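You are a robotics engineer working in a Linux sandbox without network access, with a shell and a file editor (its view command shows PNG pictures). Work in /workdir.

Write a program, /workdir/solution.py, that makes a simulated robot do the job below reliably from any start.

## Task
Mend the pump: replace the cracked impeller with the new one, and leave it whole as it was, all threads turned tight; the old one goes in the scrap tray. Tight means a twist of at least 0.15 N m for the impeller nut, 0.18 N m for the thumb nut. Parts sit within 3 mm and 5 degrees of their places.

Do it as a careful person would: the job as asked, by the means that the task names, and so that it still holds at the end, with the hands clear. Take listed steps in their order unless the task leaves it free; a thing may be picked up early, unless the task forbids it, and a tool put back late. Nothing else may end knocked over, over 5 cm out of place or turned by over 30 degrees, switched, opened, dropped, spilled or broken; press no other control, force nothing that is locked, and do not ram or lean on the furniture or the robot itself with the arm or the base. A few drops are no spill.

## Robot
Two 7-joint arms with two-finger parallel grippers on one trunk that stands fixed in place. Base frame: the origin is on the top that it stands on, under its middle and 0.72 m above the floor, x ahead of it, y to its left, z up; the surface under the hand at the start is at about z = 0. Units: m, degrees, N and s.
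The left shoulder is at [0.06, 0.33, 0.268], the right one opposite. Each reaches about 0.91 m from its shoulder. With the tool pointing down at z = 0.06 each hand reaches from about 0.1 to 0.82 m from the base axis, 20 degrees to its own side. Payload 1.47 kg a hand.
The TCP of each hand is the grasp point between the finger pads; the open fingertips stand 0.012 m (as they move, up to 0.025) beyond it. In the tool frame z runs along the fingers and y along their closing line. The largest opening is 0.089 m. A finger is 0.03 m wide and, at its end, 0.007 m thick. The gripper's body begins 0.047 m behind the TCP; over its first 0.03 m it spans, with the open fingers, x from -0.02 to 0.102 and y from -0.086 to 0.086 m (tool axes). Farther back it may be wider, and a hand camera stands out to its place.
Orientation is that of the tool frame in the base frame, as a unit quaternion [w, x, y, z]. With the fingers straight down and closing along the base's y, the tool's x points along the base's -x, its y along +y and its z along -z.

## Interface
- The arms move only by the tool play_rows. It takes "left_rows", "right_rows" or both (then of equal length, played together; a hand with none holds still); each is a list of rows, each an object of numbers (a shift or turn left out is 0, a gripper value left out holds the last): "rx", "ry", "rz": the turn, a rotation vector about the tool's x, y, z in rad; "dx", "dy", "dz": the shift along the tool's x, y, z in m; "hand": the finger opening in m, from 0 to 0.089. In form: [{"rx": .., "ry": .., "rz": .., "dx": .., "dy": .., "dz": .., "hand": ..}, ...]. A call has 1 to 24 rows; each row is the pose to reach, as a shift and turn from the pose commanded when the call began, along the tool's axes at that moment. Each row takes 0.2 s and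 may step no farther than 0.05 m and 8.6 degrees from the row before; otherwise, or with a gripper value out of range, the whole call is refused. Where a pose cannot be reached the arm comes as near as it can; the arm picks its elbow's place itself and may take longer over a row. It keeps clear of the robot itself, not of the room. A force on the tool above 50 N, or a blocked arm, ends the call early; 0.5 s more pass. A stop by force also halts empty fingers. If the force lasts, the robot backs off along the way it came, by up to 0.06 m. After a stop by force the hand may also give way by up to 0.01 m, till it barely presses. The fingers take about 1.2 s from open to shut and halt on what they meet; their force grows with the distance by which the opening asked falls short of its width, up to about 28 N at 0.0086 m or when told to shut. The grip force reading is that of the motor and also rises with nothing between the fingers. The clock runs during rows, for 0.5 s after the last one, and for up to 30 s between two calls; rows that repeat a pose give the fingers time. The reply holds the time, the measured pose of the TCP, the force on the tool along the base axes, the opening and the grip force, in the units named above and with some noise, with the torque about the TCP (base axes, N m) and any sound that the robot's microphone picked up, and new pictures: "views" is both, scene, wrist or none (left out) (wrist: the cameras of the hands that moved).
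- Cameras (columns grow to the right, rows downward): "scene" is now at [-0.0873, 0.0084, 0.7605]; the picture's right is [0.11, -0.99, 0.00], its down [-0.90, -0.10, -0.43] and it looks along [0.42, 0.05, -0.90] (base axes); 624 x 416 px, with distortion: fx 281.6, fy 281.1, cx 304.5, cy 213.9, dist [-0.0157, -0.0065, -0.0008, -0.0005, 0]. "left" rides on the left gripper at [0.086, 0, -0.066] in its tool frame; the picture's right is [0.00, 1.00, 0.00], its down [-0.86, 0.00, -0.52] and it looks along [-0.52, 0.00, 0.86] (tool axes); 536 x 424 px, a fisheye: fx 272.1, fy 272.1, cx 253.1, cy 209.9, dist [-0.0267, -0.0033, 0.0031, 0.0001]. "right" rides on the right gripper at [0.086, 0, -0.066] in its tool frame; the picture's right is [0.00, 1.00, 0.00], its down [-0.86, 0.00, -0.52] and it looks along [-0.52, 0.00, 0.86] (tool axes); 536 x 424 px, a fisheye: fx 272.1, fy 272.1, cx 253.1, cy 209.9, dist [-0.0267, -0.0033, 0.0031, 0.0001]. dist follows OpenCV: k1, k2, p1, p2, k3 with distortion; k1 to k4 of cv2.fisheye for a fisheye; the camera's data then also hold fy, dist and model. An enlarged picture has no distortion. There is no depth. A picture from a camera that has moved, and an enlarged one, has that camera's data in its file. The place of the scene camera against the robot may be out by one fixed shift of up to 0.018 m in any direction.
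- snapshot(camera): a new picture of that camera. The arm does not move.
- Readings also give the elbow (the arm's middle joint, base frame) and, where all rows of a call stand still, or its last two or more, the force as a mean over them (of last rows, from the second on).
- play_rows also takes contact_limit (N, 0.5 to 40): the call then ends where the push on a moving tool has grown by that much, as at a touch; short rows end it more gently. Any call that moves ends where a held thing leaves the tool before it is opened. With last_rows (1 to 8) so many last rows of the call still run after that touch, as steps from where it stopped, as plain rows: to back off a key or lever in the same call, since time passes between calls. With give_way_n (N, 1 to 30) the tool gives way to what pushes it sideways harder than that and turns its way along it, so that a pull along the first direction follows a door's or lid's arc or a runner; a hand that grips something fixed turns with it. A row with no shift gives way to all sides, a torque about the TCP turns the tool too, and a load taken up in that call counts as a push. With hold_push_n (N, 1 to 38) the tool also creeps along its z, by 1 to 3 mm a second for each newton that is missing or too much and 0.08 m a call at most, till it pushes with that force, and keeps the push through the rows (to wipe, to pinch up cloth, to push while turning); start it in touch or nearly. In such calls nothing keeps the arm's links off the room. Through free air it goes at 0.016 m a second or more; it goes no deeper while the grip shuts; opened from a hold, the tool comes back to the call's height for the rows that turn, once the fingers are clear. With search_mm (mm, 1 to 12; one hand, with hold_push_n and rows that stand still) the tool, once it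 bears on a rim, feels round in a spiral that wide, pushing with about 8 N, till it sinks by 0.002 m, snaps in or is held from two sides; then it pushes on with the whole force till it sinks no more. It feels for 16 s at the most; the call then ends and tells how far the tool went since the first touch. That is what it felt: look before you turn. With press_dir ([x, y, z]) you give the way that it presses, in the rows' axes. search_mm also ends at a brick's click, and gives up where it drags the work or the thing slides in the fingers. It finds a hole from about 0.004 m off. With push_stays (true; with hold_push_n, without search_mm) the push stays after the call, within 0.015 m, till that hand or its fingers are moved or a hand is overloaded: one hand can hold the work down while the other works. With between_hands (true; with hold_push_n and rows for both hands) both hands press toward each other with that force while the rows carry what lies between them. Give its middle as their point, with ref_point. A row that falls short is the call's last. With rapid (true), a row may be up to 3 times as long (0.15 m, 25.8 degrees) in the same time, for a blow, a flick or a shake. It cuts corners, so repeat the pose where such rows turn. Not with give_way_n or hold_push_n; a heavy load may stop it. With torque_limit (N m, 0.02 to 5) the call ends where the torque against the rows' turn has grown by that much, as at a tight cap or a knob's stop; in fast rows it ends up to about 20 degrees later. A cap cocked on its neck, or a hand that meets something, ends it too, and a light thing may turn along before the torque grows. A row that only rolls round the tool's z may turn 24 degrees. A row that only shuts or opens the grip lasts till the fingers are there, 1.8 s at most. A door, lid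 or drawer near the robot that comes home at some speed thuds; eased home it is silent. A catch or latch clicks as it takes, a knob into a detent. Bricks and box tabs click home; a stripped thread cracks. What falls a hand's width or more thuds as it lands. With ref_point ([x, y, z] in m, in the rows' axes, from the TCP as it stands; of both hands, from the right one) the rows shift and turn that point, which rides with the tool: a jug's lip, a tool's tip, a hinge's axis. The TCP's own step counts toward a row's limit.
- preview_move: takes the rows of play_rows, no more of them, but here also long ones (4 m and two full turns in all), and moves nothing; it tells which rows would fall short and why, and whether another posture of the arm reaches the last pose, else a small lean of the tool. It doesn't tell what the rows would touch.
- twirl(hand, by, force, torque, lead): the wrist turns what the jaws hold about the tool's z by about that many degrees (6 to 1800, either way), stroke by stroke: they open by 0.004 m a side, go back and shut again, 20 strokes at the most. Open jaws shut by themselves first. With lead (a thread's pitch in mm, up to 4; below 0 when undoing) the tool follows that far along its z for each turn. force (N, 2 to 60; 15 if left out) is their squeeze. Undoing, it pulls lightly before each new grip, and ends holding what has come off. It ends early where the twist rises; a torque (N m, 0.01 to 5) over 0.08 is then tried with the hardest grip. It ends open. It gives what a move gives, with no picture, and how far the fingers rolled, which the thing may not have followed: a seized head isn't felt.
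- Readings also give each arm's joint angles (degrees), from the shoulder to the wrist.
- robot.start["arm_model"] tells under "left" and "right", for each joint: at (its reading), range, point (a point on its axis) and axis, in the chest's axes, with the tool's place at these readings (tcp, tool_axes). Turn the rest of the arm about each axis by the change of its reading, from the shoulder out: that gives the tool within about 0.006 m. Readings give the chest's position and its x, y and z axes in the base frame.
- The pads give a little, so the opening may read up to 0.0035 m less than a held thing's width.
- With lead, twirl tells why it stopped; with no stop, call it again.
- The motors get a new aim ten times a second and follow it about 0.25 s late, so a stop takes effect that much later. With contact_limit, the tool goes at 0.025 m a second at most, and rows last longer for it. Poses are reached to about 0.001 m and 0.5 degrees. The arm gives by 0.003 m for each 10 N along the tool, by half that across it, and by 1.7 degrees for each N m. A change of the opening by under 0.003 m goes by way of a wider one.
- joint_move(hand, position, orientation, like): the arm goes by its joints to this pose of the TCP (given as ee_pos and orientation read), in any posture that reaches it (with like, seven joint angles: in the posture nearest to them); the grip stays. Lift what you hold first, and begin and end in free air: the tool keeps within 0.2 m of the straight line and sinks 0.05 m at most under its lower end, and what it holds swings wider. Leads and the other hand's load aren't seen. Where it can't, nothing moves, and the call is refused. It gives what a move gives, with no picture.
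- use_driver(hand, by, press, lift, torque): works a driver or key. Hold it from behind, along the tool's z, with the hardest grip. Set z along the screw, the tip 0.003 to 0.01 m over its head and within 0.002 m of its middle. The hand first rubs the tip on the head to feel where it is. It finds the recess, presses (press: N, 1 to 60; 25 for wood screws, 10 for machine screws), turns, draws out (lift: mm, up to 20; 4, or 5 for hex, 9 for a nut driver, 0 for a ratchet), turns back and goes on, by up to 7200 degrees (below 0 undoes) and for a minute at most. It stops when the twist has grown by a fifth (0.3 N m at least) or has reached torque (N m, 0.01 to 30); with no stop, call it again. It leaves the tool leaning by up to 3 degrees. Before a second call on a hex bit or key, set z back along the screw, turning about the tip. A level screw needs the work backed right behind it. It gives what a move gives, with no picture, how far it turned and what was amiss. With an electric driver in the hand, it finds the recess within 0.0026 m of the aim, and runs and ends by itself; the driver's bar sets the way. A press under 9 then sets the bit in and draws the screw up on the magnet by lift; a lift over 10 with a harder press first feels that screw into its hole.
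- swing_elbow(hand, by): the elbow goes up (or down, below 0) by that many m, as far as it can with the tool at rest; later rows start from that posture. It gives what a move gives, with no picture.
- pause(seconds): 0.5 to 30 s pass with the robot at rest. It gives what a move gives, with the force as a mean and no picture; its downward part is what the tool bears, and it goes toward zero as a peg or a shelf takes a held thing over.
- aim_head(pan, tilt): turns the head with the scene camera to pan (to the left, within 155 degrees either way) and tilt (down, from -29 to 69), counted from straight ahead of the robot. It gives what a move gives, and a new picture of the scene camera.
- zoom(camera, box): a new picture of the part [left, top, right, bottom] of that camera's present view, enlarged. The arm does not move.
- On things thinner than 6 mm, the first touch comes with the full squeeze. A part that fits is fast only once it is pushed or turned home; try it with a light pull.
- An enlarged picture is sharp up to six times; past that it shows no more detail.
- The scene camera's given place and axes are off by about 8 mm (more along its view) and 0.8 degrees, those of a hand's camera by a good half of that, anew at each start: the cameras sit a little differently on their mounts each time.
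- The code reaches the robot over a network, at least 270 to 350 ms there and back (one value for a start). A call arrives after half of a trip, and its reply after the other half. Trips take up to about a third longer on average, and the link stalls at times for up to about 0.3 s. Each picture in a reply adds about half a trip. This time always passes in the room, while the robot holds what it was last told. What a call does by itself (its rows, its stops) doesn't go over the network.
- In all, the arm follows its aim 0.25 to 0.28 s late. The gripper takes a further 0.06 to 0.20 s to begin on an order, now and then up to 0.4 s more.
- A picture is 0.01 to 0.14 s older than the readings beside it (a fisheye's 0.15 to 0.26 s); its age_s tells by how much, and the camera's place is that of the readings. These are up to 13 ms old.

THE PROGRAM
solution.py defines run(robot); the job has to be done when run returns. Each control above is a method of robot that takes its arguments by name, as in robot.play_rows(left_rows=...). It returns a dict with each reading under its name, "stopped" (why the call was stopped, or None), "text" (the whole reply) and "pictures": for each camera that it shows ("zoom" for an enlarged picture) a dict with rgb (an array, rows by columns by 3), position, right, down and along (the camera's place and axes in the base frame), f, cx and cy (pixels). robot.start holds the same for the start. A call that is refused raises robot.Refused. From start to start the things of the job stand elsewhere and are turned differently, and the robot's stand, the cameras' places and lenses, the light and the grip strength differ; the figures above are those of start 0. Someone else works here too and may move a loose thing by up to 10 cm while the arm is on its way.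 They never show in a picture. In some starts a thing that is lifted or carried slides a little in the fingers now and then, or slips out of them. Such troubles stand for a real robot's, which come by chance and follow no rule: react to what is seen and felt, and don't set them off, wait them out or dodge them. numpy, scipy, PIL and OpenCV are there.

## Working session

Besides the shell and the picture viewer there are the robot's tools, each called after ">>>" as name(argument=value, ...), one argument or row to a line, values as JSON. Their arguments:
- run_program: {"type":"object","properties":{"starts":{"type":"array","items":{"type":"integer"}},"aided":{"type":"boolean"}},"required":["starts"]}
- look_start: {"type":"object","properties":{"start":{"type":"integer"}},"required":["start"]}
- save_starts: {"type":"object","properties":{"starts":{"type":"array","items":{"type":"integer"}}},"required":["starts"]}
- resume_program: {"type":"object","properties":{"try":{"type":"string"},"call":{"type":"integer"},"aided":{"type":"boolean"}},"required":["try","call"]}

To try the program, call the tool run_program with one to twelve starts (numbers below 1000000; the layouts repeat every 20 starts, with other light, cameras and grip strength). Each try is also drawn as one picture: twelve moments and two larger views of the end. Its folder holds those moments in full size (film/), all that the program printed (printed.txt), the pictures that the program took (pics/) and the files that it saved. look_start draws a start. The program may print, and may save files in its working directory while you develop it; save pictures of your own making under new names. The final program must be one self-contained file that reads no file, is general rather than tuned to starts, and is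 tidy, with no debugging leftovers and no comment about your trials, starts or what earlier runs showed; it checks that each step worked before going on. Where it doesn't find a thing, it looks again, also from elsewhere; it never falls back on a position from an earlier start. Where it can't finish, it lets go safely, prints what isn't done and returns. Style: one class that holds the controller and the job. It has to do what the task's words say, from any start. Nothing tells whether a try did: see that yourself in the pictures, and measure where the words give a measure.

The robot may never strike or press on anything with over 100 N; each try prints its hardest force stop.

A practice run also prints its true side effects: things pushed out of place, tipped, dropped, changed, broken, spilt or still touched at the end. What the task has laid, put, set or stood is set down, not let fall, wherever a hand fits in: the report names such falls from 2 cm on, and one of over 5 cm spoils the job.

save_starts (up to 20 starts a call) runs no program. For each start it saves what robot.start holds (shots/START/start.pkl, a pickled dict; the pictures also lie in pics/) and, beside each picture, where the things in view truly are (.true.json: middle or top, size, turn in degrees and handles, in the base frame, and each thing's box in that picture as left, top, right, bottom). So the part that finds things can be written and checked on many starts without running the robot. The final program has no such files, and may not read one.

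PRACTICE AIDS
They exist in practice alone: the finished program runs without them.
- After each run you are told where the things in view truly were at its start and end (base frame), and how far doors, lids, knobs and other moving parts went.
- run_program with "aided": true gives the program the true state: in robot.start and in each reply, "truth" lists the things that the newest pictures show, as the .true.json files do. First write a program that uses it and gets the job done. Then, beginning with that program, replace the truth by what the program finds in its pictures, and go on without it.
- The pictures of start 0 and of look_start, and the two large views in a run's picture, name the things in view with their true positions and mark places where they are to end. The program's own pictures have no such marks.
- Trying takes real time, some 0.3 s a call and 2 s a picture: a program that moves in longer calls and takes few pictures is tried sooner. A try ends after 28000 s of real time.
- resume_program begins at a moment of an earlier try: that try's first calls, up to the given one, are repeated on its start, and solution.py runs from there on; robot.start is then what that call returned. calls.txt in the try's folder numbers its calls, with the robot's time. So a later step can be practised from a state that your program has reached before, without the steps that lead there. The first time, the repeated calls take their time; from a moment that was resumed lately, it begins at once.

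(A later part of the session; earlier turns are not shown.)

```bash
        self.helper, self.worker = sorted(BASES, key=lambda hand: np.linalg.norm(studs.mean(0) - BASES[hand]))
        self.set_pump(studs[np.argsort(np.linalg.norm(studs - BASES[self.worker], axis=1))])

    def calibrate(self):
        """From views of the thumb nuts from all sides, find the studs and how the hand's camera really sits."""
        self.use(self.worker)
        middle, line = self.guard.seat[:2].copy(), self.wrist_yaw(self.guard.seat, self.guard.seat[3], 180)
        studs = np.array([nut.seat[:2] for nut in self.thumb_nuts])
        sights = []
        for shift, z, turn in ((0, 0.32, 0), (0, 0.22, 90), (0.03, 0.21, 45), (-0.03, 0.21, -45), (0, 0.22, -90)):
            place = studs.mean(0) + shift * unit(line)
            self.map_obstacles()
            yaw, room = self.roomiest_yaw(place, z, line + turn + np.array([0, 15, 30]) * np.sign(turn))
            if room < 0.01:
                continue
            self.travel([*place, z, yaw])
            for k, nut in enumerate(self.thumb_nuts):
                reach = 0.016 if any(sight[0] == k for sight in sights) else 0.04
                traced = self.trace(nut, np.array([*studs[k], *nut.seat[2:]]), reach)
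                if traced:
                    sights.append((k, *traced[:2]))
                    studs[k] = on_plane(self.view_of(traced[0], self.hand), traced[1], STUD_NUT_TOP)[:2]

        def misses(unknown):
            self.mounts[self.hand] = unknown[:6]
            return np.concatenate([on_plane(self.view_of(picture, self.hand), pixel, STUD_NUT_TOP)[:2] * 1000
                                   - unknown[6:].reshape(2, 2)[k] for k, picture, pixel in sights])

        if len(sights) < 6:
            raise RuntimeError("the thumb nuts are not seen clearly")
        unknown = least_squares(lambda u: np.r_[2 * np.arcsinh(misses(u) / 0.3), u[:3] / 5, u[3:6] / 0.5],
                                np.r_[np.zeros(6), studs.ravel() * 1000]).x
        studs = unknown[6:].reshape(2, 2) / 1000
        if (np.percentile(np.abs(misses(unknown)), 80) > 0.6
                or abs(np.linalg.norm(studs[1] - studs[0]) - 2 * STUD_OFFSET) > 0.0015):
            del self.mounts[self.hand]
            raise RuntimeError("the views of the thumb nuts disagree")
        self.set_pump(studs)
        self.bare[:] = False
        for view in self.views:
            view["position"] = view["position"] + [*(studs.mean(0) - middle), 0]
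            self.note_bench(view)
        self.views = [*self.views_from_above(studs.mean(0)), *self.views]
        for thing in (self.new, self.tray):
            places = [place for view in self.views for place in self.candidates(view, thing)]
            if places:
                thing.where, thing.pose = "bench", np.array([*places[0], 0, 0])

    def candidates(self, view, thing):
        """Places on the bench where the picture shows something like the thing, the likeliest first."""
        twins = [other.pose[:2] for other in self.things
                 if other is not thing and other.colour == thing.colour and other.where == "bench"]
        found = sorted(patches(view, thing.colour, 0.6 * thing.height, thing.patch), key=lambda patch: -patch[1])
        return [place for place, bench_share in found
                if bench_share > 0.4 and self.unblocked(view, np.array([*place, 0]))
                and all(np.linalg.norm(place - twin) > 0.03 for twin in twins)
                and (thing is not self.new or three_bladed(view, place))]

    def leads(self, thing):
        """Places to look for the thing at: where it was last seen, then what ever more pictures suggest."""
        if thing.where == "bench":
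            yield thing.pose[:2]
        if self.hand not in self.raised:
            yield from self.candidates(self.hand_view(), thing)
            self.travel([*self.aim[:2], max(self.aim[2], 0.25), self.yaw])
            yield from self.candidates(self.hand_view(), thing)
        if self.held:
            return
        for view in list(self.head_views())[::-1]:
            yield from self.candidates(view, thing)
        for hand in (self.worker, self.helper):
            for heading in (50, 80, 10, -40):
                self.use(hand)
                for view in self.views_from_above(self.base + 0.36 * unit(-heading * np.sign(self.base[1]))):
                    yield from self.candidates(view, thing)
                    self.use(hand)

    def hover(self, thing, hand):
        """Bring a hand, this one if it can, over the thing so that it could go down to it."""
        depth = self.old.depth + TRAY_FLOOR if thing is self.tray else thing.depth
        for hand in [self.hand] if self.held else sorted(BASES, key=lambda other: other != hand):
            if not REACH[0] < np.linalg.norm(thing.pose[:2] - BASES[hand]) < REACH[1]:
                continue
            self.use(hand)
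            self.map_obstacles(without=thing)
            yaw, room = self.roomiest_yaw(thing.pose, depth, thing.pose[3] + np.array([0, 180]))
            if thing is not self.guard or room < 0.015:
                yaw, room = self.roomiest_yaw(thing.pose, depth)
            if room > 0:
                self.travel([*thing.pose[:2], depth + (0.11 if thing is self.tray else 0.06), yaw])
                return True
        return False

    def visit(self, thing, hand=None):
        """Find a thing on the bench, wherever it is by now, and stop over it with its pose known closely."""
        if not self.held and self.hand not in self.raised:
            self.move(grip=WIDE)
        for place in self.leads(thing):
            thing.where, thing.pose = "bench", np.array([*place, 0, 0 if thing.pose is None else thing.pose[3]])
            for _ in range(3):
                if not self.hover(thing, hand or self.worker):
                    break
                if thing is self.tray:
                    pose = next((np.array([*p, 0, 0]) for p, _ in patches(self.hand_view(), "orange", 0.025, 0.135)),
                                None)
                else:
                    pose = self.locate(thing, thing.pose, 0.025, 90 if thing is self.guard else 60)
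                if pose is None:
                    break
                change, thing.pose = pose - thing.pose, pose
                if np.linalg.norm(change[:2]) < 0.012 and (thing is not self.guard or abs(change[3]) < 15):
                    return
            thing.where = "lost"
        raise RuntimeError(f"the {thing.name} is not found where a hand can get at it")

    # Handling parts

    def grasp(self, part):
        """Go down round the part from above and shut the fingers on it."""
        self.move(grip=part.width + (0.016 if self.hand in self.mounts else 0.026))
        z = part.pose[2] + part.depth
        self.centre(part.pose[:2], z + 0.025)
        if self.lower(z) and self.tcp[2] > z + 0.002:
            raise RuntimeError(f"the fingers met something on their way to the {part.name}")
        self.centre(part.pose[:2], z)
        self.move(grip=0)
        if abs(self.gap - part.width) > 0.004:
            raise RuntimeError(f"the fingers did not close on the {part.name}")

    def take(self, part):
        """Note that the part is in the hand, and lift it clear."""
        part.where, part.turn = "hand", part.pose[3] - self.yaw
        self.lift(0.03, pace=0.005)
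        self.back_off()

    def pick_up(self, part, hand=None):
        self.visit(part, hand)
        self.grasp(part)
        self.take(part)

    def lay_down(self, shared=False):
        """Set the held part on a free spot of the bench; a shared spot is in reach of both arms."""
        self.map_obstacles()
        places = GRID[::4, ::4, :2].reshape(-1, 2)
        own, other = (np.linalg.norm(places - self.base * [1, side], axis=1) for side in (1, -1))
        places = places[(places[:, 0] > 0.15) & (own > 0.27) & (own < 0.6) & (other > 0.27)
                        & (other < (0.62 if shared else 2))]
        poses = np.array([[*place, self.held.depth, self.wrist_yaw(place) + turn]
                          for place in places for turn in (0, 45, -45, 90, -90)])
        rooms = self.clearance(poses)
        best = np.argmax(np.minimum(rooms, 0.05) - 0.04 * np.linalg.norm(poses[:, :2] - self.guard.seat[:2], axis=1))
        if rooms[best] < 0.01:
            raise RuntimeError("there is no free spot on the bench")
        self.travel(poses[best] + [0, 0, 0.06, 0])
        self.set_down(poses[best, :2], 0)

    def set_down(self, place, floor):
        part = self.held
        self.move([*(place - self.aim[:2]), 0])
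        if not self.lower(floor + part.depth - 0.006, 4) or self.tcp[2] > floor + part.depth + 0.012:
            self.bare[np.linalg.norm(GRID[..., :2] - place, axis=-1) < 0.03] = False
            raise RuntimeError(f"the {part.name} did not come down on a free surface")
        self.lift(0.0005)
        part.where, part.pose = "bench", np.array([*place, floor, self.yaw + part.turn])
        self.lift(0.06, grip=part.width + 0.016)
        pose = self.locate(part, part.pose, 0.012, 20)
        if pose is None:
            raise RuntimeError(f"the {part.name} is not seen standing where it was set down")
        part.pose = pose

    def over_seat(self, part):
        """Bring the hand over the part's place on the pump, turned so that a held part is the right way round."""
        self.use(self.worker)
        self.map_obstacles()
        z = max(0.21, 0.18 + part.depth) if self.held else 0.22
        if hasattr(part, "pitch"):
            yaws = None
        elif self.held:
            yaws = part.seat[3] - part.turn + np.arange(0, 360, 180 if part is self.guard else 120)
            if part is not self.guard:
                yaws = yaws[np.abs(wrap(yaws - self.guard.seat[3], 180)) < 62]
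        else:
            yaws = self.guard.seat[3] + np.array([0, 180])
        self.travel([*part.seat[:2], z, self.roomiest_yaw(part.seat, z, yaws)[0]])

    def take_off(self, part):
        self.over_seat(part)
        if part.where == "pump":
            self.move(grip=WIDE)
            pose = self.locate(part, part.seat, 0.005, 60 if part is self.old else 10)
            if pose is None:
                raise RuntimeError(f"the {part.name} is not seen on the pump")
            if part is self.old:
                self.new.seat[3] = part.pose[3] = part.seat[3] + 60 * np.rint((pose[3] - part.seat[3]) / 60)
        if hasattr(part, "pitch"):
            self.unscrew(part)
        else:
            self.grasp(part)
            part.where = "loose"
            for _ in range(3):
                if self.lift(0.01, pace=0.004, contact_limit=14):
                    self.give_way(self.feel()[0])
            if self.tcp[2] < part.pose[2] + part.depth + 0.015:
                raise RuntimeError(f"the {part.name} does not come off")
        self.take(part)

    def give_way(self, force):
        """Shift the hand sideways to where the force pushes it."""
        self.move([*np.clip(force[:2] * 0.00015, -0.0015, 0.0015), 0])

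    def line_up(self, part):
        """See how the held part sits in the fingers, turn it to its seat's heading and tell where the TCP must be."""
        self.check_hold()
        pose = self.locate(part, np.array([*(self.tcp - [0, 0, part.depth]), self.yaw + part.turn]), 0.006, 15)
        if pose is None:
            raise RuntimeError(f"the {part.name} sits badly in the fingers")
        place = part.seat[:2] - (pose[:2] - self.tcp[:2])
        if not hasattr(part, "pitch"):
            part.turn = pose[3] - self.yaw
            self.move(turn=wrap(part.seat[3] - pose[3], 60))
        return place

    def slide_on(self, part):
        """Lower the impeller on to its shaft, or the guard on to its studs, and let go once it is home."""
        self.over_seat(part)
        home = part.seat[2] + part.depth
        self.centre(self.line_up(part), home + part.entry + 0.004)
        rest = self.feel()[0]
        for wiggle in (0, 0, 3, -6, 3, 0):
            self.lower(home - 0.005, 8)
            part.pose = np.array([*part.seat[:2], self.tcp[2] - part.depth, part.seat[3]])
            if self.tcp[2] < home + 0.002:
                break
            force = self.feel()[0] - rest
            self.lift(0.003)
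            self.give_way(force)
            self.move(turn=wiggle * (0.3 if part is self.guard else 1))
        else:
            raise RuntimeError(f"the {part.name} does not go home")
        self.lift(0.001)
        part.where = "loose"
        self.move(grip=part.width + 0.016)

    # Threads

    def on_thread(self, rest):
        """Whether a light pull on the gripped nut is resisted; the hand ends where it began."""
        start = self.aim[2]
        for _ in range(2):
            self.lift(0.002)
            resisted = self.feel()[0][2] - rest[2] < -2
            if resisted:
                break
        self.lift(start - self.aim[2])
        return resisted

    def unscrew(self, nut):
        """Undo a nut stroke by stroke; ends gripping it, free of its thread."""
        low, high = self.turn_range(nut.pose[2] + nut.depth)
        rest = self.feel()[0]
        self.move(turn=low - self.yaw)
        self.grasp(nut)
        nut.where = "loose"
        for _ in range(int(MOST_TURNS * 360 / (high - low))):
            rise = nut.pitch * (high - self.yaw) / 360
            self.move((0, 0, rise), high - self.yaw, grip=0)
            nut.pose[2] += rise
            if abs(self.gap - nut.width) > 0.004:
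                nut.where = "lost"
                raise RuntimeError(f"the {nut.name} is no longer between the fingers")
            if not self.on_thread(rest):
                return
            self.move(turn=low - self.yaw, grip=nut.width + 0.012)
        raise RuntimeError(f"the {nut.name} does not come off")

    def screw_on(self, nut):
        """Start the held nut on its thread, run it down and turn it tight."""
        self.over_seat(nut)
        home = nut.seat[2] + nut.depth
        low, high = self.turn_range(home)
        self.move(turn=high - self.yaw)
        place = self.line_up(nut)
        self.centre(place, home + nut.entry + 0.008)
        rest = self.feel()[0]
        for _ in range(4):
            if not self.lower(home + nut.entry - 0.005, 4):
                raise RuntimeError(f"the {nut.name} did not meet its thread")
            self.lift(-0.001)
            self.move((0, 0, -nut.pitch * (self.yaw - low) / 360), low - self.yaw, torque_limit=0.1)
            if self.on_thread(rest):
                break
            self.lift(0.005)
            self.move(turn=high - self.yaw)
        else:
            raise RuntimeError(f"the {nut.name} does not start on its thread")
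        nut.where = "loose"
        for _ in range(int(MOST_TURNS * 360 / (high - low))):
            nut.pose = np.array([*nut.seat[:2], max(self.aim[2], home) - nut.depth, 0])
            self.move([*(nut.seat[:2] - self.aim[:2]), max(home - self.aim[2], 0)], grip=nut.width + 0.012)
            self.move(turn=high - self.yaw)
            fall = min(nut.pitch * (high - low) / 360, self.aim[2] - home)
            if self.move((0, 0, -fall), low - high, grip=nut.width - 0.004, torque_limit=0.08):
                if self.tighten(nut, low, high):
                    return
        raise RuntimeError(f"the {nut.name} does not come tight")

    def tighten(self, nut, low, high):
        """With a new, hard grip, turn the nut in small steps till its twist is felt. Tells whether it was."""
        self.move(grip=nut.width + 0.012)
        self.swing_to(np.array([*nut.seat[:2], self.aim[2], min(high, (low + high) / 2 + 45)]))
        rest = np.mean([self.feel()[1] for _ in range(3)])
        self.move(grip=0)
        twist = 0
        for _ in range(20):
            self.move(turn=-3 if twist > 0.06 else -5)
            twist = abs(self.reading[self.hand + "_ft_torque"][2] - rest)
            if twist > nut.twist - 0.03:
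                twist = abs(np.mean([self.feel()[1] for _ in range(3)]) - rest)
            if twist > nut.twist - 0.02 or self.yaw < low + 5:
                break
        self.move(grip=nut.width + 0.012)
        if twist > nut.twist - 0.02:
            print(f"The {nut.name} is tight at {twist:.2f} N m")
        return twist > nut.twist - 0.02


def run(robot):
    PumpRepair(robot).run()
E
cat > src/_head.py <<'E'
"""Mend the pump: swap its cracked impeller for the new one and put the old one in the scrap tray."""
import re
from types import SimpleNamespace

import cv2
import numpy as np
from scipy.optimize import least_squares
from scipy.spatial.transform import Rotation

# The robot. Lengths are in m and angles in degrees.
BASES = {"left": np.array([0.06, 0.33]), "right": np.array([0.06, -0.33])}
SHOULDER_Z, WRIST_ABOVE, WRIST_BEHIND = 0.268, 0.2465, 0.076
LINKS, LINK_BENDS = np.array([0.2977, 0.3512]), np.array([10.16, -12.75])
REACH = (0.212, 0.7)
WRIST_RANGE = 150
OPEN, WIDE = 0.045, 0.07
CAMERA_PLACE = np.array([0.086, 0, -0.066])
CAMERA_AXES = np.array([[0, 1, 0], [-0.856, 0, -0.517], [-0.517, 0, 0.856]])
# Upright cylinders that hold the hand and the forearm: x, y, height of the underside over the TCP, radius.
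HAND_DISCS = [(0, side * y, z, radius) for side in (1, -1)
              for y, z, radius in ((0.02, -0.025, 0.018), (0.035, 0.015, 0.02), (0.055, 0.047, 0.026))]
HAND_DISCS += [(0, 0, 0.047, 0.045), (0.05, 0, 0.047, 0.022), (0.086, 0, 0.047, 0.025), (0, 0, 0.12, 0.065)]
ARM_DISCS = np.array([(-0.076, 0, 0.19, 0.08), (-0.16, 0, 0.25, 0.07)])

# The parts: finger gap on it, TCP's depth over its foot, height, height of the face that places it,
# radius of its footprint and of all of it, width of its coloured patch, rise of its foot as it first
# meets its shaft or stud, and the least share of its outline that a picture has to show.
SHAPES = {
    "thumb nut": dict(width=0.027, depth=0.027, height=0.019, face=0.019, radius=0.015, extent=0.018,
                      patch=0.031, entry=0.008, match=0.5),
    "cap nut": dict(width=0.024, depth=0.028, height=0.021, face=0.012, radius=0.014, extent=0.016,
                    patch=0.026, entry=0.008, match=0.5),
    "impeller": dict(width=0.022, depth=0.044, height=0.03, face=0.03, radius=0.038, extent=0.04,
                     patch=0.07, entry=0.04, match=0.45),
    "guard": dict(width=0.023, depth=0.094, height=0.087, face=0.067, radius=0.048, extent=0.075,
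                  patch=0.115, entry=0.023, match=0.35),
    "tray": dict(height=0.03, radius=0.08, patch=0.135),
}
STUD_OFFSET, STUD_NUT_TOP, TRAY_FLOOR = 0.063, 0.159, 0.004
MOST_TURNS = 13
TRIES = 5

# The map of the bench. What is not seen on it counts as this tall; beyond its rim there may be a wall.
CELL = 0.005
GRID = np.stack(np.meshgrid(np.arange(-0.4, 1, CELL), np.arange(-0.95, 0.95, CELL), [0], indexing="ij"), -1)[:, :, 0]
UNSEEN, WALL = 0.28, 9.0
E
cat > src/_dev.py <<'E'


# ---- DEV ----
import sys, pickle, time, traceback
np.set_printoptions(precision=1, suppress=True, linewidth=200)
FITS = []
_fit = fit_outline
def fit_outline(view, shape, guess, *a, **k):
    pose, share = _fit(view, shape, guess, *a, **k)
    v = {x: y for x, y in view.items() if x != 'rgb'}; v['jpg'] = cv2.imencode('.jpg', view['rgb'], [1, 97])[1]
    FITS.append((v, shape, np.array(guess), a, k, pose, share))
    print('   FIT', len(FITS) - 1, shape, 'at', pose[:3] * 1000, 'd', (pose[:3] - guess[:3]) * 1000, pose[3:], 'q %.2f' % share)
    return pose, share
class Dev(PumpRepair):
    n = 0
    def command(self, name, **k):
        try: r = super().command(name, **k)
        except RuntimeError as e: print('   REFUSED', name, k, e); raise
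        self.n += 1
        rows = [v for a, v in k.items() if a.endswith('_rows')]
        kk = {a: v for a, v in k.items() if not a.endswith('_rows') and a not in ('orientation', 'like', 'box', 'hand', 'position', 'camera', 'seconds')}
        if rows: kk['rows'] = '%d g%s %s' % (len(rows[0]), rows[0][0].get('hand'), np.array([rows[0][-1].get(x, 0) * s for x, s in (('dx', 1000), ('dy', 1000), ('dz', 1000), ('rz', -57.3))]))
        extra = [l for l in r['text'].split('\n') if not l.startswith(('time_s', 'left_', 'right_', 'chest', 'head pan')) and 'joints allow' not in l and 'picture' not in l]
        h = self.hand; R = self.reading
        st = '' if not h or name in ('zoom', 'snapshot', 'preview_move') else '%s %s yaw %.0f F %s Tz %s gap %.1f' % (h[0], self.tcp * 1000, heading_of(self.tool_axes()[:, 0]), R[h + '_ft_force'], R[h + '_ft_torque'][2], self.gap * 1000)
        if name == 'joint_move': st += ' q %s' % np.array(R[k['hand'] + '_joint angles']).astype(int)
        print('[%d] %.0f' % (self.n, R['time_s']), '<'.join(f.name for f in traceback.extract_stack()[-2:-5:-1]), kk or '', st, r['stopped'] or '', extra or '')
        return r
    def attempt(self, label, step, args):
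        state = {k: v for k, v in self.__dict__.items() if k not in ('robot', 'views', 'room', 'reading')}
        pickle.dump(state, open('state_%03d.pkl' % self.n, 'wb'))
        print('STEP', label, 'call', self.n)
        ok = super().attempt(label, step, args)
        if self.levels is not None and 'take off the cr' in label or 'find the new' in label or not ok:
            h = sum((r == 0) * 1. for r in self.room) if self.room is not None else self.bare * 1.
            cv2.imwrite('map_%03d.png' % self.n, cv2.applyColorMap((h / h.max() * 255).astype(np.uint8)[::-1, ::-1], 2))
        return ok
def run(robot):
    out = sys.stdout; sys.stdout = open('log.txt', 'w', buffering=1); t = time.process_time()
    try: Dev(robot).run()
    except Exception: print(traceback.format_exc())
    finally:
        pickle.dump(FITS, open('fits.pkl', 'wb')); sys.stdout = out
        L = open('log.txt').read().split('\n'); print('\n'.join([l[:130] for l in L if l.startswith('Trouble')][:4] + [L[-2][:100] or L[-3]]), 'cpu %.0f' % (time.process_time() - t))
E
cat > build.sh <<'E'
cd /workdir; { cat src/_head.py; sed '1,5d' src/a_geom.py | sed '1i\\'; for f in b_outline c_colour d_class; do echo; echo; cat src/$f.py; done; [ "$1" = final ] || cat src/_dev.py; } > solution.py; python3 -c "import solution" && python3 -m pyflakes solution.py 2>/dev/null; wc -l solution.py
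E
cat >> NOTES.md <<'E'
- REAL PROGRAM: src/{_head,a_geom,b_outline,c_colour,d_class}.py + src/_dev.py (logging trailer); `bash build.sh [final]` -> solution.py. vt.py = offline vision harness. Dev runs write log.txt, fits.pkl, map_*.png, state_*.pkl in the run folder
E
bash build.sh; grep -h -A1 "pause" runs/0{09,10}*/log.txt | head -3 | cut -c1-250; python3 - <<'E'
import solution as S, numpy as np, pickle, time
from lib import fk
st=pickle.load(open('/workdir/shots/3/start.pkl','rb'))
class R:
    start=st
    class Refused(Exception): pass
    def joint_move(s,hand,position,orientation,like):
        p,A,_=fk(st['arm_model'][hand],like); B=S.Rotation.from_quat(np.roll(orientation,-1)).as_matrix()
        print(hand,np.round(like),np.round((p-position)*1000),np.abs(A-B).max().round(3)); return {'stopped':None}
j=S.PumpRepair(R()); j.use('left'); j.swing_to(np.array([.3,.1,.05,20])); j.hand='right'; j.swing_to(np.array([.023,-.112,.1,-20]))
t=time.time(); j.note_bench(j.wide_view(st,'scene')); print(time.time()-t); j.map_obstacles(); print(time.time()-t); j.travel([.3,.1,.2,50]); print(time.time()-t)
E
```

```text
1145 solution.py
[1] t=260.4 pause {'seconds': 0.5} stopped= None []
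like [ 65.7278  10.4499  -0.     103.7732   0.0004  65.7758   0.7183]
--
right [50.  0.  0. 10.  0. 80.  0.] [2. 2. 3.] 0.0
left [50.  0. -0. 10. -0. 80. -0.] [ 2. -2.  3.] 0.0
left [ 50. -16.  -0. 102.  -0.  94.  -0.] [-0. -0. -0.] 0.0
left [ 44.  -5.  -0. 157.  -0.  28.  64.] [-0.  0. -0.] 0.0
right [100. -43.   0. 175.   0.  48. 120.] [ 0. -0. -0.] 0.0
0.03568410873413086
0.05690288543701172
right [ 61.   6.   0. 115.   0.  59.  11.] [-0. -0. -0.] 0.0
0.1301732063293457
```

```bash
cd /workdir && wc -l src/* && cat src/_head.py src/a_geom.py src/b_outline.py src/c_colour.py
```

```text
   44 src/_dev.py
   46 src/_head.py
   57 src/a_geom.py
  114 src/b_outline.py
   66 src/c_colour.py
  816 src/d_class.py
 1143 total
"""Mend the pump: swap its cracked impeller for the new one and put the old one in the scrap tray."""
import re
from types import SimpleNamespace

import cv2
import numpy as np
from scipy.optimize import least_squares
from scipy.spatial.transform import Rotation

# The robot. Lengths are in m and angles in degrees.
BASES = {"left": np.array([0.06, 0.33]), "right": np.array([0.06, -0.33])}
SHOULDER_Z, WRIST_ABOVE, WRIST_BEHIND = 0.268, 0.2465, 0.076
LINKS, LINK_BENDS = np.array([0.2977, 0.3512]), np.array([10.16, -12.75])
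REACH = (0.212, 0.7)
WRIST_RANGE = 150
OPEN, WIDE = 0.045, 0.07
CAMERA_PLACE = np.array([0.086, 0, -0.066])
CAMERA_AXES = np.array([[0, 1, 0], [-0.856, 0, -0.517], [-0.517, 0, 0.856]])
# Upright cylinders that hold the hand and the forearm: x, y, height of the underside over the TCP, radius.
HAND_DISCS = [(0, side * y, z, radius) for side in (1, -1)
              for y, z, radius in ((0.02, -0.025, 0.018), (0.035, 0.015, 0.02), (0.055, 0.047, 0.026))]
HAND_DISCS += [(0, 0, 0.047, 0.045), (0.05, 0, 0.047, 0.022), (0.086, 0, 0.047, 0.025), (0, 0, 0.12, 0.065)]
ARM_DISCS = np.array([(-0.076, 0, 0.19, 0.08), (-0.16, 0, 0.25, 0.07)])

# The parts: finger gap on it, TCP's depth over its foot, height, height of the face that places it,
# radius of its footprint and of all of it, width of its coloured patch, rise of its foot as it first
# meets its shaft or stud, and the least share of its outline that a picture has to show.
SHAPES = {
    "thumb nut": dict(width=0.027, depth=0.027, height=0.019, face=0.019, radius=0.015, extent=0.018,
                      patch=0.031, entry=0.008, match=0.5),
    "cap nut": dict(width=0.024, depth=0.028, height=0.021, face=0.012, radius=0.014, extent=0.016,
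                    patch=0.026, entry=0.008, match=0.5),
    "impeller": dict(width=0.022, depth=0.044, height=0.03, face=0.03, radius=0.038, extent=0.04,
                     patch=0.07, entry=0.04, match=0.45),
    "guard": dict(width=0.023, depth=0.094, height=0.087, face=0.067, radius=0.048, extent=0.075,
                  patch=0.115, entry=0.023, match=0.35),
    "tray": dict(height=0.03, radius=0.08, patch=0.135),
}
STUD_OFFSET, STUD_NUT_TOP, TRAY_FLOOR = 0.063, 0.159, 0.004
MOST_TURNS = 13
TRIES = 5

# The map of the bench. What is not seen on it counts as this tall; beyond its rim there may be a wall.
CELL = 0.005
GRID = np.stack(np.meshgrid(np.arange(-0.4, 1, CELL), np.arange(-0.95, 0.95, CELL), [0], indexing="ij"), -1)[:, :, 0]
UNSEEN, WALL = 0.28, 9.0
import cv2
import numpy as np
from scipy.optimize import least_squares
from scipy.spatial.transform import Rotation


def wrap(angle, period=360):
    """The angle brought to within half a period of zero."""
    return (angle + period / 2) % period - period / 2


def unit(heading):
    return np.array([np.cos(np.radians(heading)), np.sin(np.radians(heading))])


def heading_of(vector):
    return float(np.degrees(np.arctan2(vector[1], vector[0])))


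def turned(rotation_vector):
    return Rotation.from_rotvec(rotation_vector, degrees=True).as_matrix()


def project(view, points):
    """Pixel columns and rows of points given in the base frame."""
    x, y, z = np.moveaxis((np.asarray(points) - view["position"]) @ view["axes"], -1, 0)
    z = np.maximum(z, 1e-3)
    a, b = x / z, y / z
    k = view.get("dist")
    if view.get("model") == "fisheye":
        r = np.hypot(a, b) + 1e-12
        t = np.arctan(r)
        scale = t * (1 + k[0] * t**2 + k[1] * t**4 + k[2] * t**6 + k[3] * t**8) / r
        a, b = a * scale, b * scale
    elif k is not None:
        a, b = np.clip(a, -1.6, 1.6), np.clip(b, -1.2, 1.2)
        r2 = a * a + b * b
        scale = 1 + k[0] * r2 + k[1] * r2**2 + k[4] * r2**3
        a, b = (a * scale + 2 * k[2] * a * b + k[3] * (r2 + 2 * a * a),
                b * scale + 2 * k[3] * a * b + k[2] * (r2 + 2 * b * b))
    return np.stack([view["cx"] + view["f"] * a, view["cy"] + view["fy"] * b], -1)


def on_plane(view, pixels, z):
    """Where the rays through pixels meet the level plane at height z."""
    pixels = np.asarray(pixels, float)
    lens = np.array([[view["f"], 0, view["cx"]], [0, view["fy"], view["cy"]], [0, 0, 1]])
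    undistort = cv2.fisheye.undistortPoints if view.get("model") == "fisheye" else cv2.undistortPoints
    flat = undistort(pixels.reshape(-1, 1, 2), lens, np.array(view.get("dist", [0] * 5), float))
    rays = flat.reshape(pixels.shape) @ view["axes"][:, :2].T + view["axes"][:, 2]
    return view["position"] + rays * (z - view["position"][2]) / np.minimum(rays[..., 2:], -1e-3)


def sample(image, pixels):
    """Picture values at an array of pixels; zero outside the picture."""
    grid = pixels.reshape(-1, pixels.shape[-2], 2).astype(np.float32)
    return cv2.remap(image, grid, None, cv2.INTER_LINEAR).reshape(pixels.shape[:-1] + image.shape[2:])
PAR=np.array([5.5,4.5, 12.5,12,9.8,6.6,11.6, 6.2,11.7, 12,8.9,6.5,25,17.9,5.9,33,15,4.1,36.2,9.5, 13,67,77,5, 45,41,67,11])
def arc(radius, z, middle=0, span=360, x=0):
    angles = np.linspace(middle - span / 2, middle + span / 2, int(span / 10) + 1)
    return np.column_stack([(radius * unit(angles)).T + [x, 0], np.full(len(angles), z)])


def chain(corners, pieces):
    return [np.linspace(a, b, pieces + 3)[1:-1] for a, b in zip(corners[:-1], corners[1:])]


def silhouette(profile, eye):
    """The contour of a convex turned shape, given as (radius, z) pairs, seen from the eye."""
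    points = np.concatenate([arc(radius, z) for radius, z in profile])
    shadow = (points[:, :2] - eye[:2]) / (eye[2] - points[:, 2:])
    order = cv2.convexHull(shadow.astype(np.float32), returnPoints=False)[:, 0]
    return points[np.r_[order, order[0]]]


def outline(shape, eye):
    """Edges of a part seen from the eye, in mm in its own frame: the round ones, and those that show its turn."""
    front = heading_of(eye)
    if shape == "thumb nut":
        return [silhouette([(13.7, PAR[0]), (13.7, 19)], eye), arc(13.7, 19, front, 160), arc(PAR[1], 19)], []
    if shape == "cap nut":
        profile = [(PAR[2], 0), (PAR[2], PAR[3]), (PAR[4], 17), (PAR[5], 19.5), (3, 21)]
        return [silhouette(profile, eye), arc(PAR[6], PAR[3], front, 140)], []
    if shape == "impeller":
        bore = chain([[*(PAR[7] * unit(a)), 30] for a in range(0, 361, 60)], 6)
        x0,y0,z0,x1,y1,z1,x2,y2,z2,x3,zm=PAR[9:20]
        blade = chain([[x0,y0,zm+z0],[x1,y1,zm+z1]], 5)+chain([[x0,-y0,zm-z0],[x1,-y1,zm-z1]], 5)
        t=np.linspace(-1,1,9); blade.append(np.column_stack([x3-(x3-x2)*t*t,y2*t,zm+z2*t]))
        return [arc(PAR[8], 30), arc(5.7, 30)], bore + [line @ turned([0, 0, a]) for line in blade for a in (0, 120, 240)]
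    w,ze,xe,rh=PAR[20:24]
    ears = [arc(rh, ze, x=63), *chain([[48, w, ze], [73, w, ze]], 8), *chain([[48, -w, ze], [73, -w, ze]], 8),
            *chain([[xe, -9, ze], [xe, 9, ze]], 6)]
    return [arc(PAR[24], PAR[26]), arc(PAR[25], PAR[26]), arc(PAR[27], 86.5)], ears + [line * [-1, 1, 1] for line in ears]


def placed(pose, points):
    """Points of a part in the base frame; a pose is x, y, z, turn and the leans about x and y."""
    return points @ (turned([pose[4], pose[5], 0]) @ turned([0, 0, pose[3]])).T + pose[:3]


def edge_pieces(lines):
    return np.concatenate([np.stack([line[:-1], line[1:]], 1) for line in lines]) / 1000


def edge_pixels(view, pieces):
    """Middles and normals of edge pieces in the picture."""
    ends = project(view, pieces)
    along = ends[..., 1, :] - ends[..., 0, :]
    along /= np.linalg.norm(along, axis=-1, keepdims=True) + 1e-9
    return ends.mean(-2), along[..., ::-1] * [1, -1]


def contrast(image, pixels, normals, width):
    """How much the colour changes across each pixel along its normal."""
    a, b = sample(image, pixels + width * normals), sample(image, pixels - width * normals)
    inside = (np.abs(pixels / image.shape[1::-1] - 0.5) < 0.5 - (width + 2) / image.shape[0]).all(-1)
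    return np.linalg.norm(a - b, axis=-1) * inside


def fit_outline(view, shape, guess, reach, sweep=0, free=(0, 1)):
    """Lay a part's outline on the edges of a close picture.

    The place is sought within reach of the guess and the turn within sweep of it. Returns the
    pose and the share of the outline that lies on an edge.
    """
    pose = np.array([*guess, 0, 0, 0][:6], float)
    mm = view["f"] / max((pose[:3] - view["position"]) @ view["axes"][:, 2], 0.05) / 1000
    tones = np.log(view["rgb"].astype(np.float32) + 25)

    def edges():
        eye = (view["position"] - pose[:3]) @ (placed(pose, np.eye(3)) - pose[:3]).T
        return outline(shape, eye * 1000)

    soft = cv2.GaussianBlur(tones, (0, 0), max(0.35 * mm, 1))

    def best(candidates):
        pixels, normals = edge_pixels(view, candidates)
        return np.argmax(np.tanh(contrast(soft, pixels, normals, max(0.6 * mm, 1.5)) / 0.4).mean(-1))

    steps = np.arange(-reach, reach + 1e-4, 0.001)
    shifts = np.array([[x, y, 0] for x in steps for y in steps])
    round_edges, marks = edges()
    pose[:3] += shifts[best(placed(pose, edge_pieces(round_edges)) + shifts[:, None, None])]
    free = list(free)
    if marks:
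        turns = np.arange(-sweep, sweep + 0.5)
        pose[3] += turns[best(np.array([placed(pose + [0, 0, 0, t, 0, 0], edge_pieces(marks)) for t in turns]))]
        free.append(3)

    sharp = cv2.GaussianBlur(tones, (0, 0), max(0.1 * mm, 0.8))
    scale = np.diag([0.001, 0.001, 0.001, 1, 1, 1])[free]
    for window in (1.5, 1.0, 0.7, 0.7):
        round_edges, marks = edges()
        pieces = edge_pieces(round_edges[:1 if shape == "impeller" else None] + marks)
        pixels, normals = edge_pixels(view, placed(pose, pieces))
        offsets = np.linspace(-1, 1, 31) * max(window * mm, 3)
        strength = contrast(sharp, pixels[:, None] + offsets[:, None] * normals[:, None], normals[:, None],
                            max(0.15 * mm, 1))
        peak = strength.argmax(1)
        weight = np.tanh(strength.max(1) / 0.3) * (peak > 0) * (peak < 30)
        found = pixels + offsets[peak, None] * normals

        def misses(change):
            moved = project(view, placed(pose + change @ scale, pieces)).mean(1)
            return ((moved - found) * normals).sum(1) / mm

        change = least_squares(lambda c: np.r_[weight * misses(c), 0.02 * c], np.zeros(len(free)),
                               loss="soft_l1", f_scale=0.1).x
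        on_edge = (np.abs(misses(change)) < max(0.35, 1.2 / mm)) & (weight > 0.25)
        pose = pose + change @ scale
    return pose, on_edge.mean()
def tones(view):
    """Log brightness, red against green, and blue against green, for each pixel."""
    red, green, blue = cv2.split(np.log(cv2.GaussianBlur(view["rgb"].astype(np.float32), (0, 0), 0.8) + 4))
    return cv2.merge([(red + green + blue) / 3, red - green, blue - green])


def coloured(tone, colour):
    """Which pixels have the colour; their tones are counted from those of the bench."""
    light, red, blue = np.moveaxis(tone, -1, 0)
    if colour == "bench":
        return (np.abs(blue - red) < 0.065) & (np.abs(blue + red) < 0.05) & (light > -0.9) & (light < 0.35)
    if colour == "white":
        return (np.abs(red - 0.03) < 0.11) & (np.abs(blue + 0.04) < 0.12)
    if colour == "blue":
        return (red < -0.2) & (blue > 0.22)
    if colour == "brass":
        return (blue < np.where(light > 0.3, -0.25, -0.48)) & (red > -0.12) & (red < 0.42)
    if colour == "red":
        return (red > 0.55) & (blue > -0.45)
    if colour == "tan":
        return (np.abs(red - 0.22) < 0.13) & (np.abs(blue + 0.38) < 0.18)
    return (red > 0.5) & (blue < -0.5)


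def disc(radius):
    return cv2.getStructuringElement(cv2.MORPH_ELLIPSE, (2 * radius + 1,) * 2)


def patches(view, colour, z, width):
    """Patches of the colour that suit a thing of that width at height z: (place, share of bench round it)."""
    tone = view["tone"]
    mask = coloured(tone, colour)
    if colour == "white":
        light = np.clip(tone[..., 0] * 100 + 150, 0, 255).astype(np.uint8)
        mask &= light > np.maximum(cv2.medianBlur(light, 81), 125) + 17.0
    mask = cv2.morphologyEx(mask.astype(np.uint8), cv2.MORPH_CLOSE, disc(2))
    bench = coloured(tone, "bench")
    found = []
    for contour in cv2.findContours(mask, cv2.RETR_EXTERNAL, cv2.CHAIN_APPROX_NONE)[0]:
        rim = cv2.convexHull(on_plane(view, contour, z)[..., :2].astype(np.float32))
        moments = cv2.moments(rim)
        if 0.4 < moments["m00"] / (np.pi / 4 * width**2) < 2.6:
            patch = cv2.drawContours(np.zeros_like(mask), [contour], 0, 1, -1)
            surround = cv2.dilate(patch, disc(9)) > cv2.dilate(patch, disc(4))
            found.append((np.array([moments["m10"], moments["m01"]]) / moments["m00"], bench[surround].mean()))
    return found


def three_bladed(view, place):
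    """Whether the brightness rises and falls three times round a point near the place."""
    angles = np.arange(0, 360, 10)
    steps = np.arange(-0.012, 0.013, 0.003)
    ring = np.column_stack([(0.026 * unit(angles)).T + place, np.full(len(angles), 0.01)])
    light = sample(view["tone"], project(view, [ring + [x, y, 0] for x in steps for y in steps]))[..., 0]
    swing = np.abs((light * np.exp(3j * np.radians(angles))).mean(1))
    return bool(np.any((2 * swing**2 > 0.5 * light.var(1)) & (swing > 0.07)))


def pump_in(view):
    """The places of the two thumb nuts with the guard between them, or None."""
    nuts = [place for place, _ in patches(view, "brass", 0.155, 0.029)]
    guards = [place for place, _ in patches(view, "blue", 0.13, 0.11)]
    pairs = [(abs(np.linalg.norm(a - b) - 0.126) + np.linalg.norm((a + b) / 2 - guard) / 2, a, b)
             for i, a in enumerate(nuts) for b in nuts[:i] for guard in guards]
    miss, a, b = min(pairs, key=lambda pair: pair[0], default=(1, None, None))
    return np.array([a, b]) if miss < 0.02 else None
```

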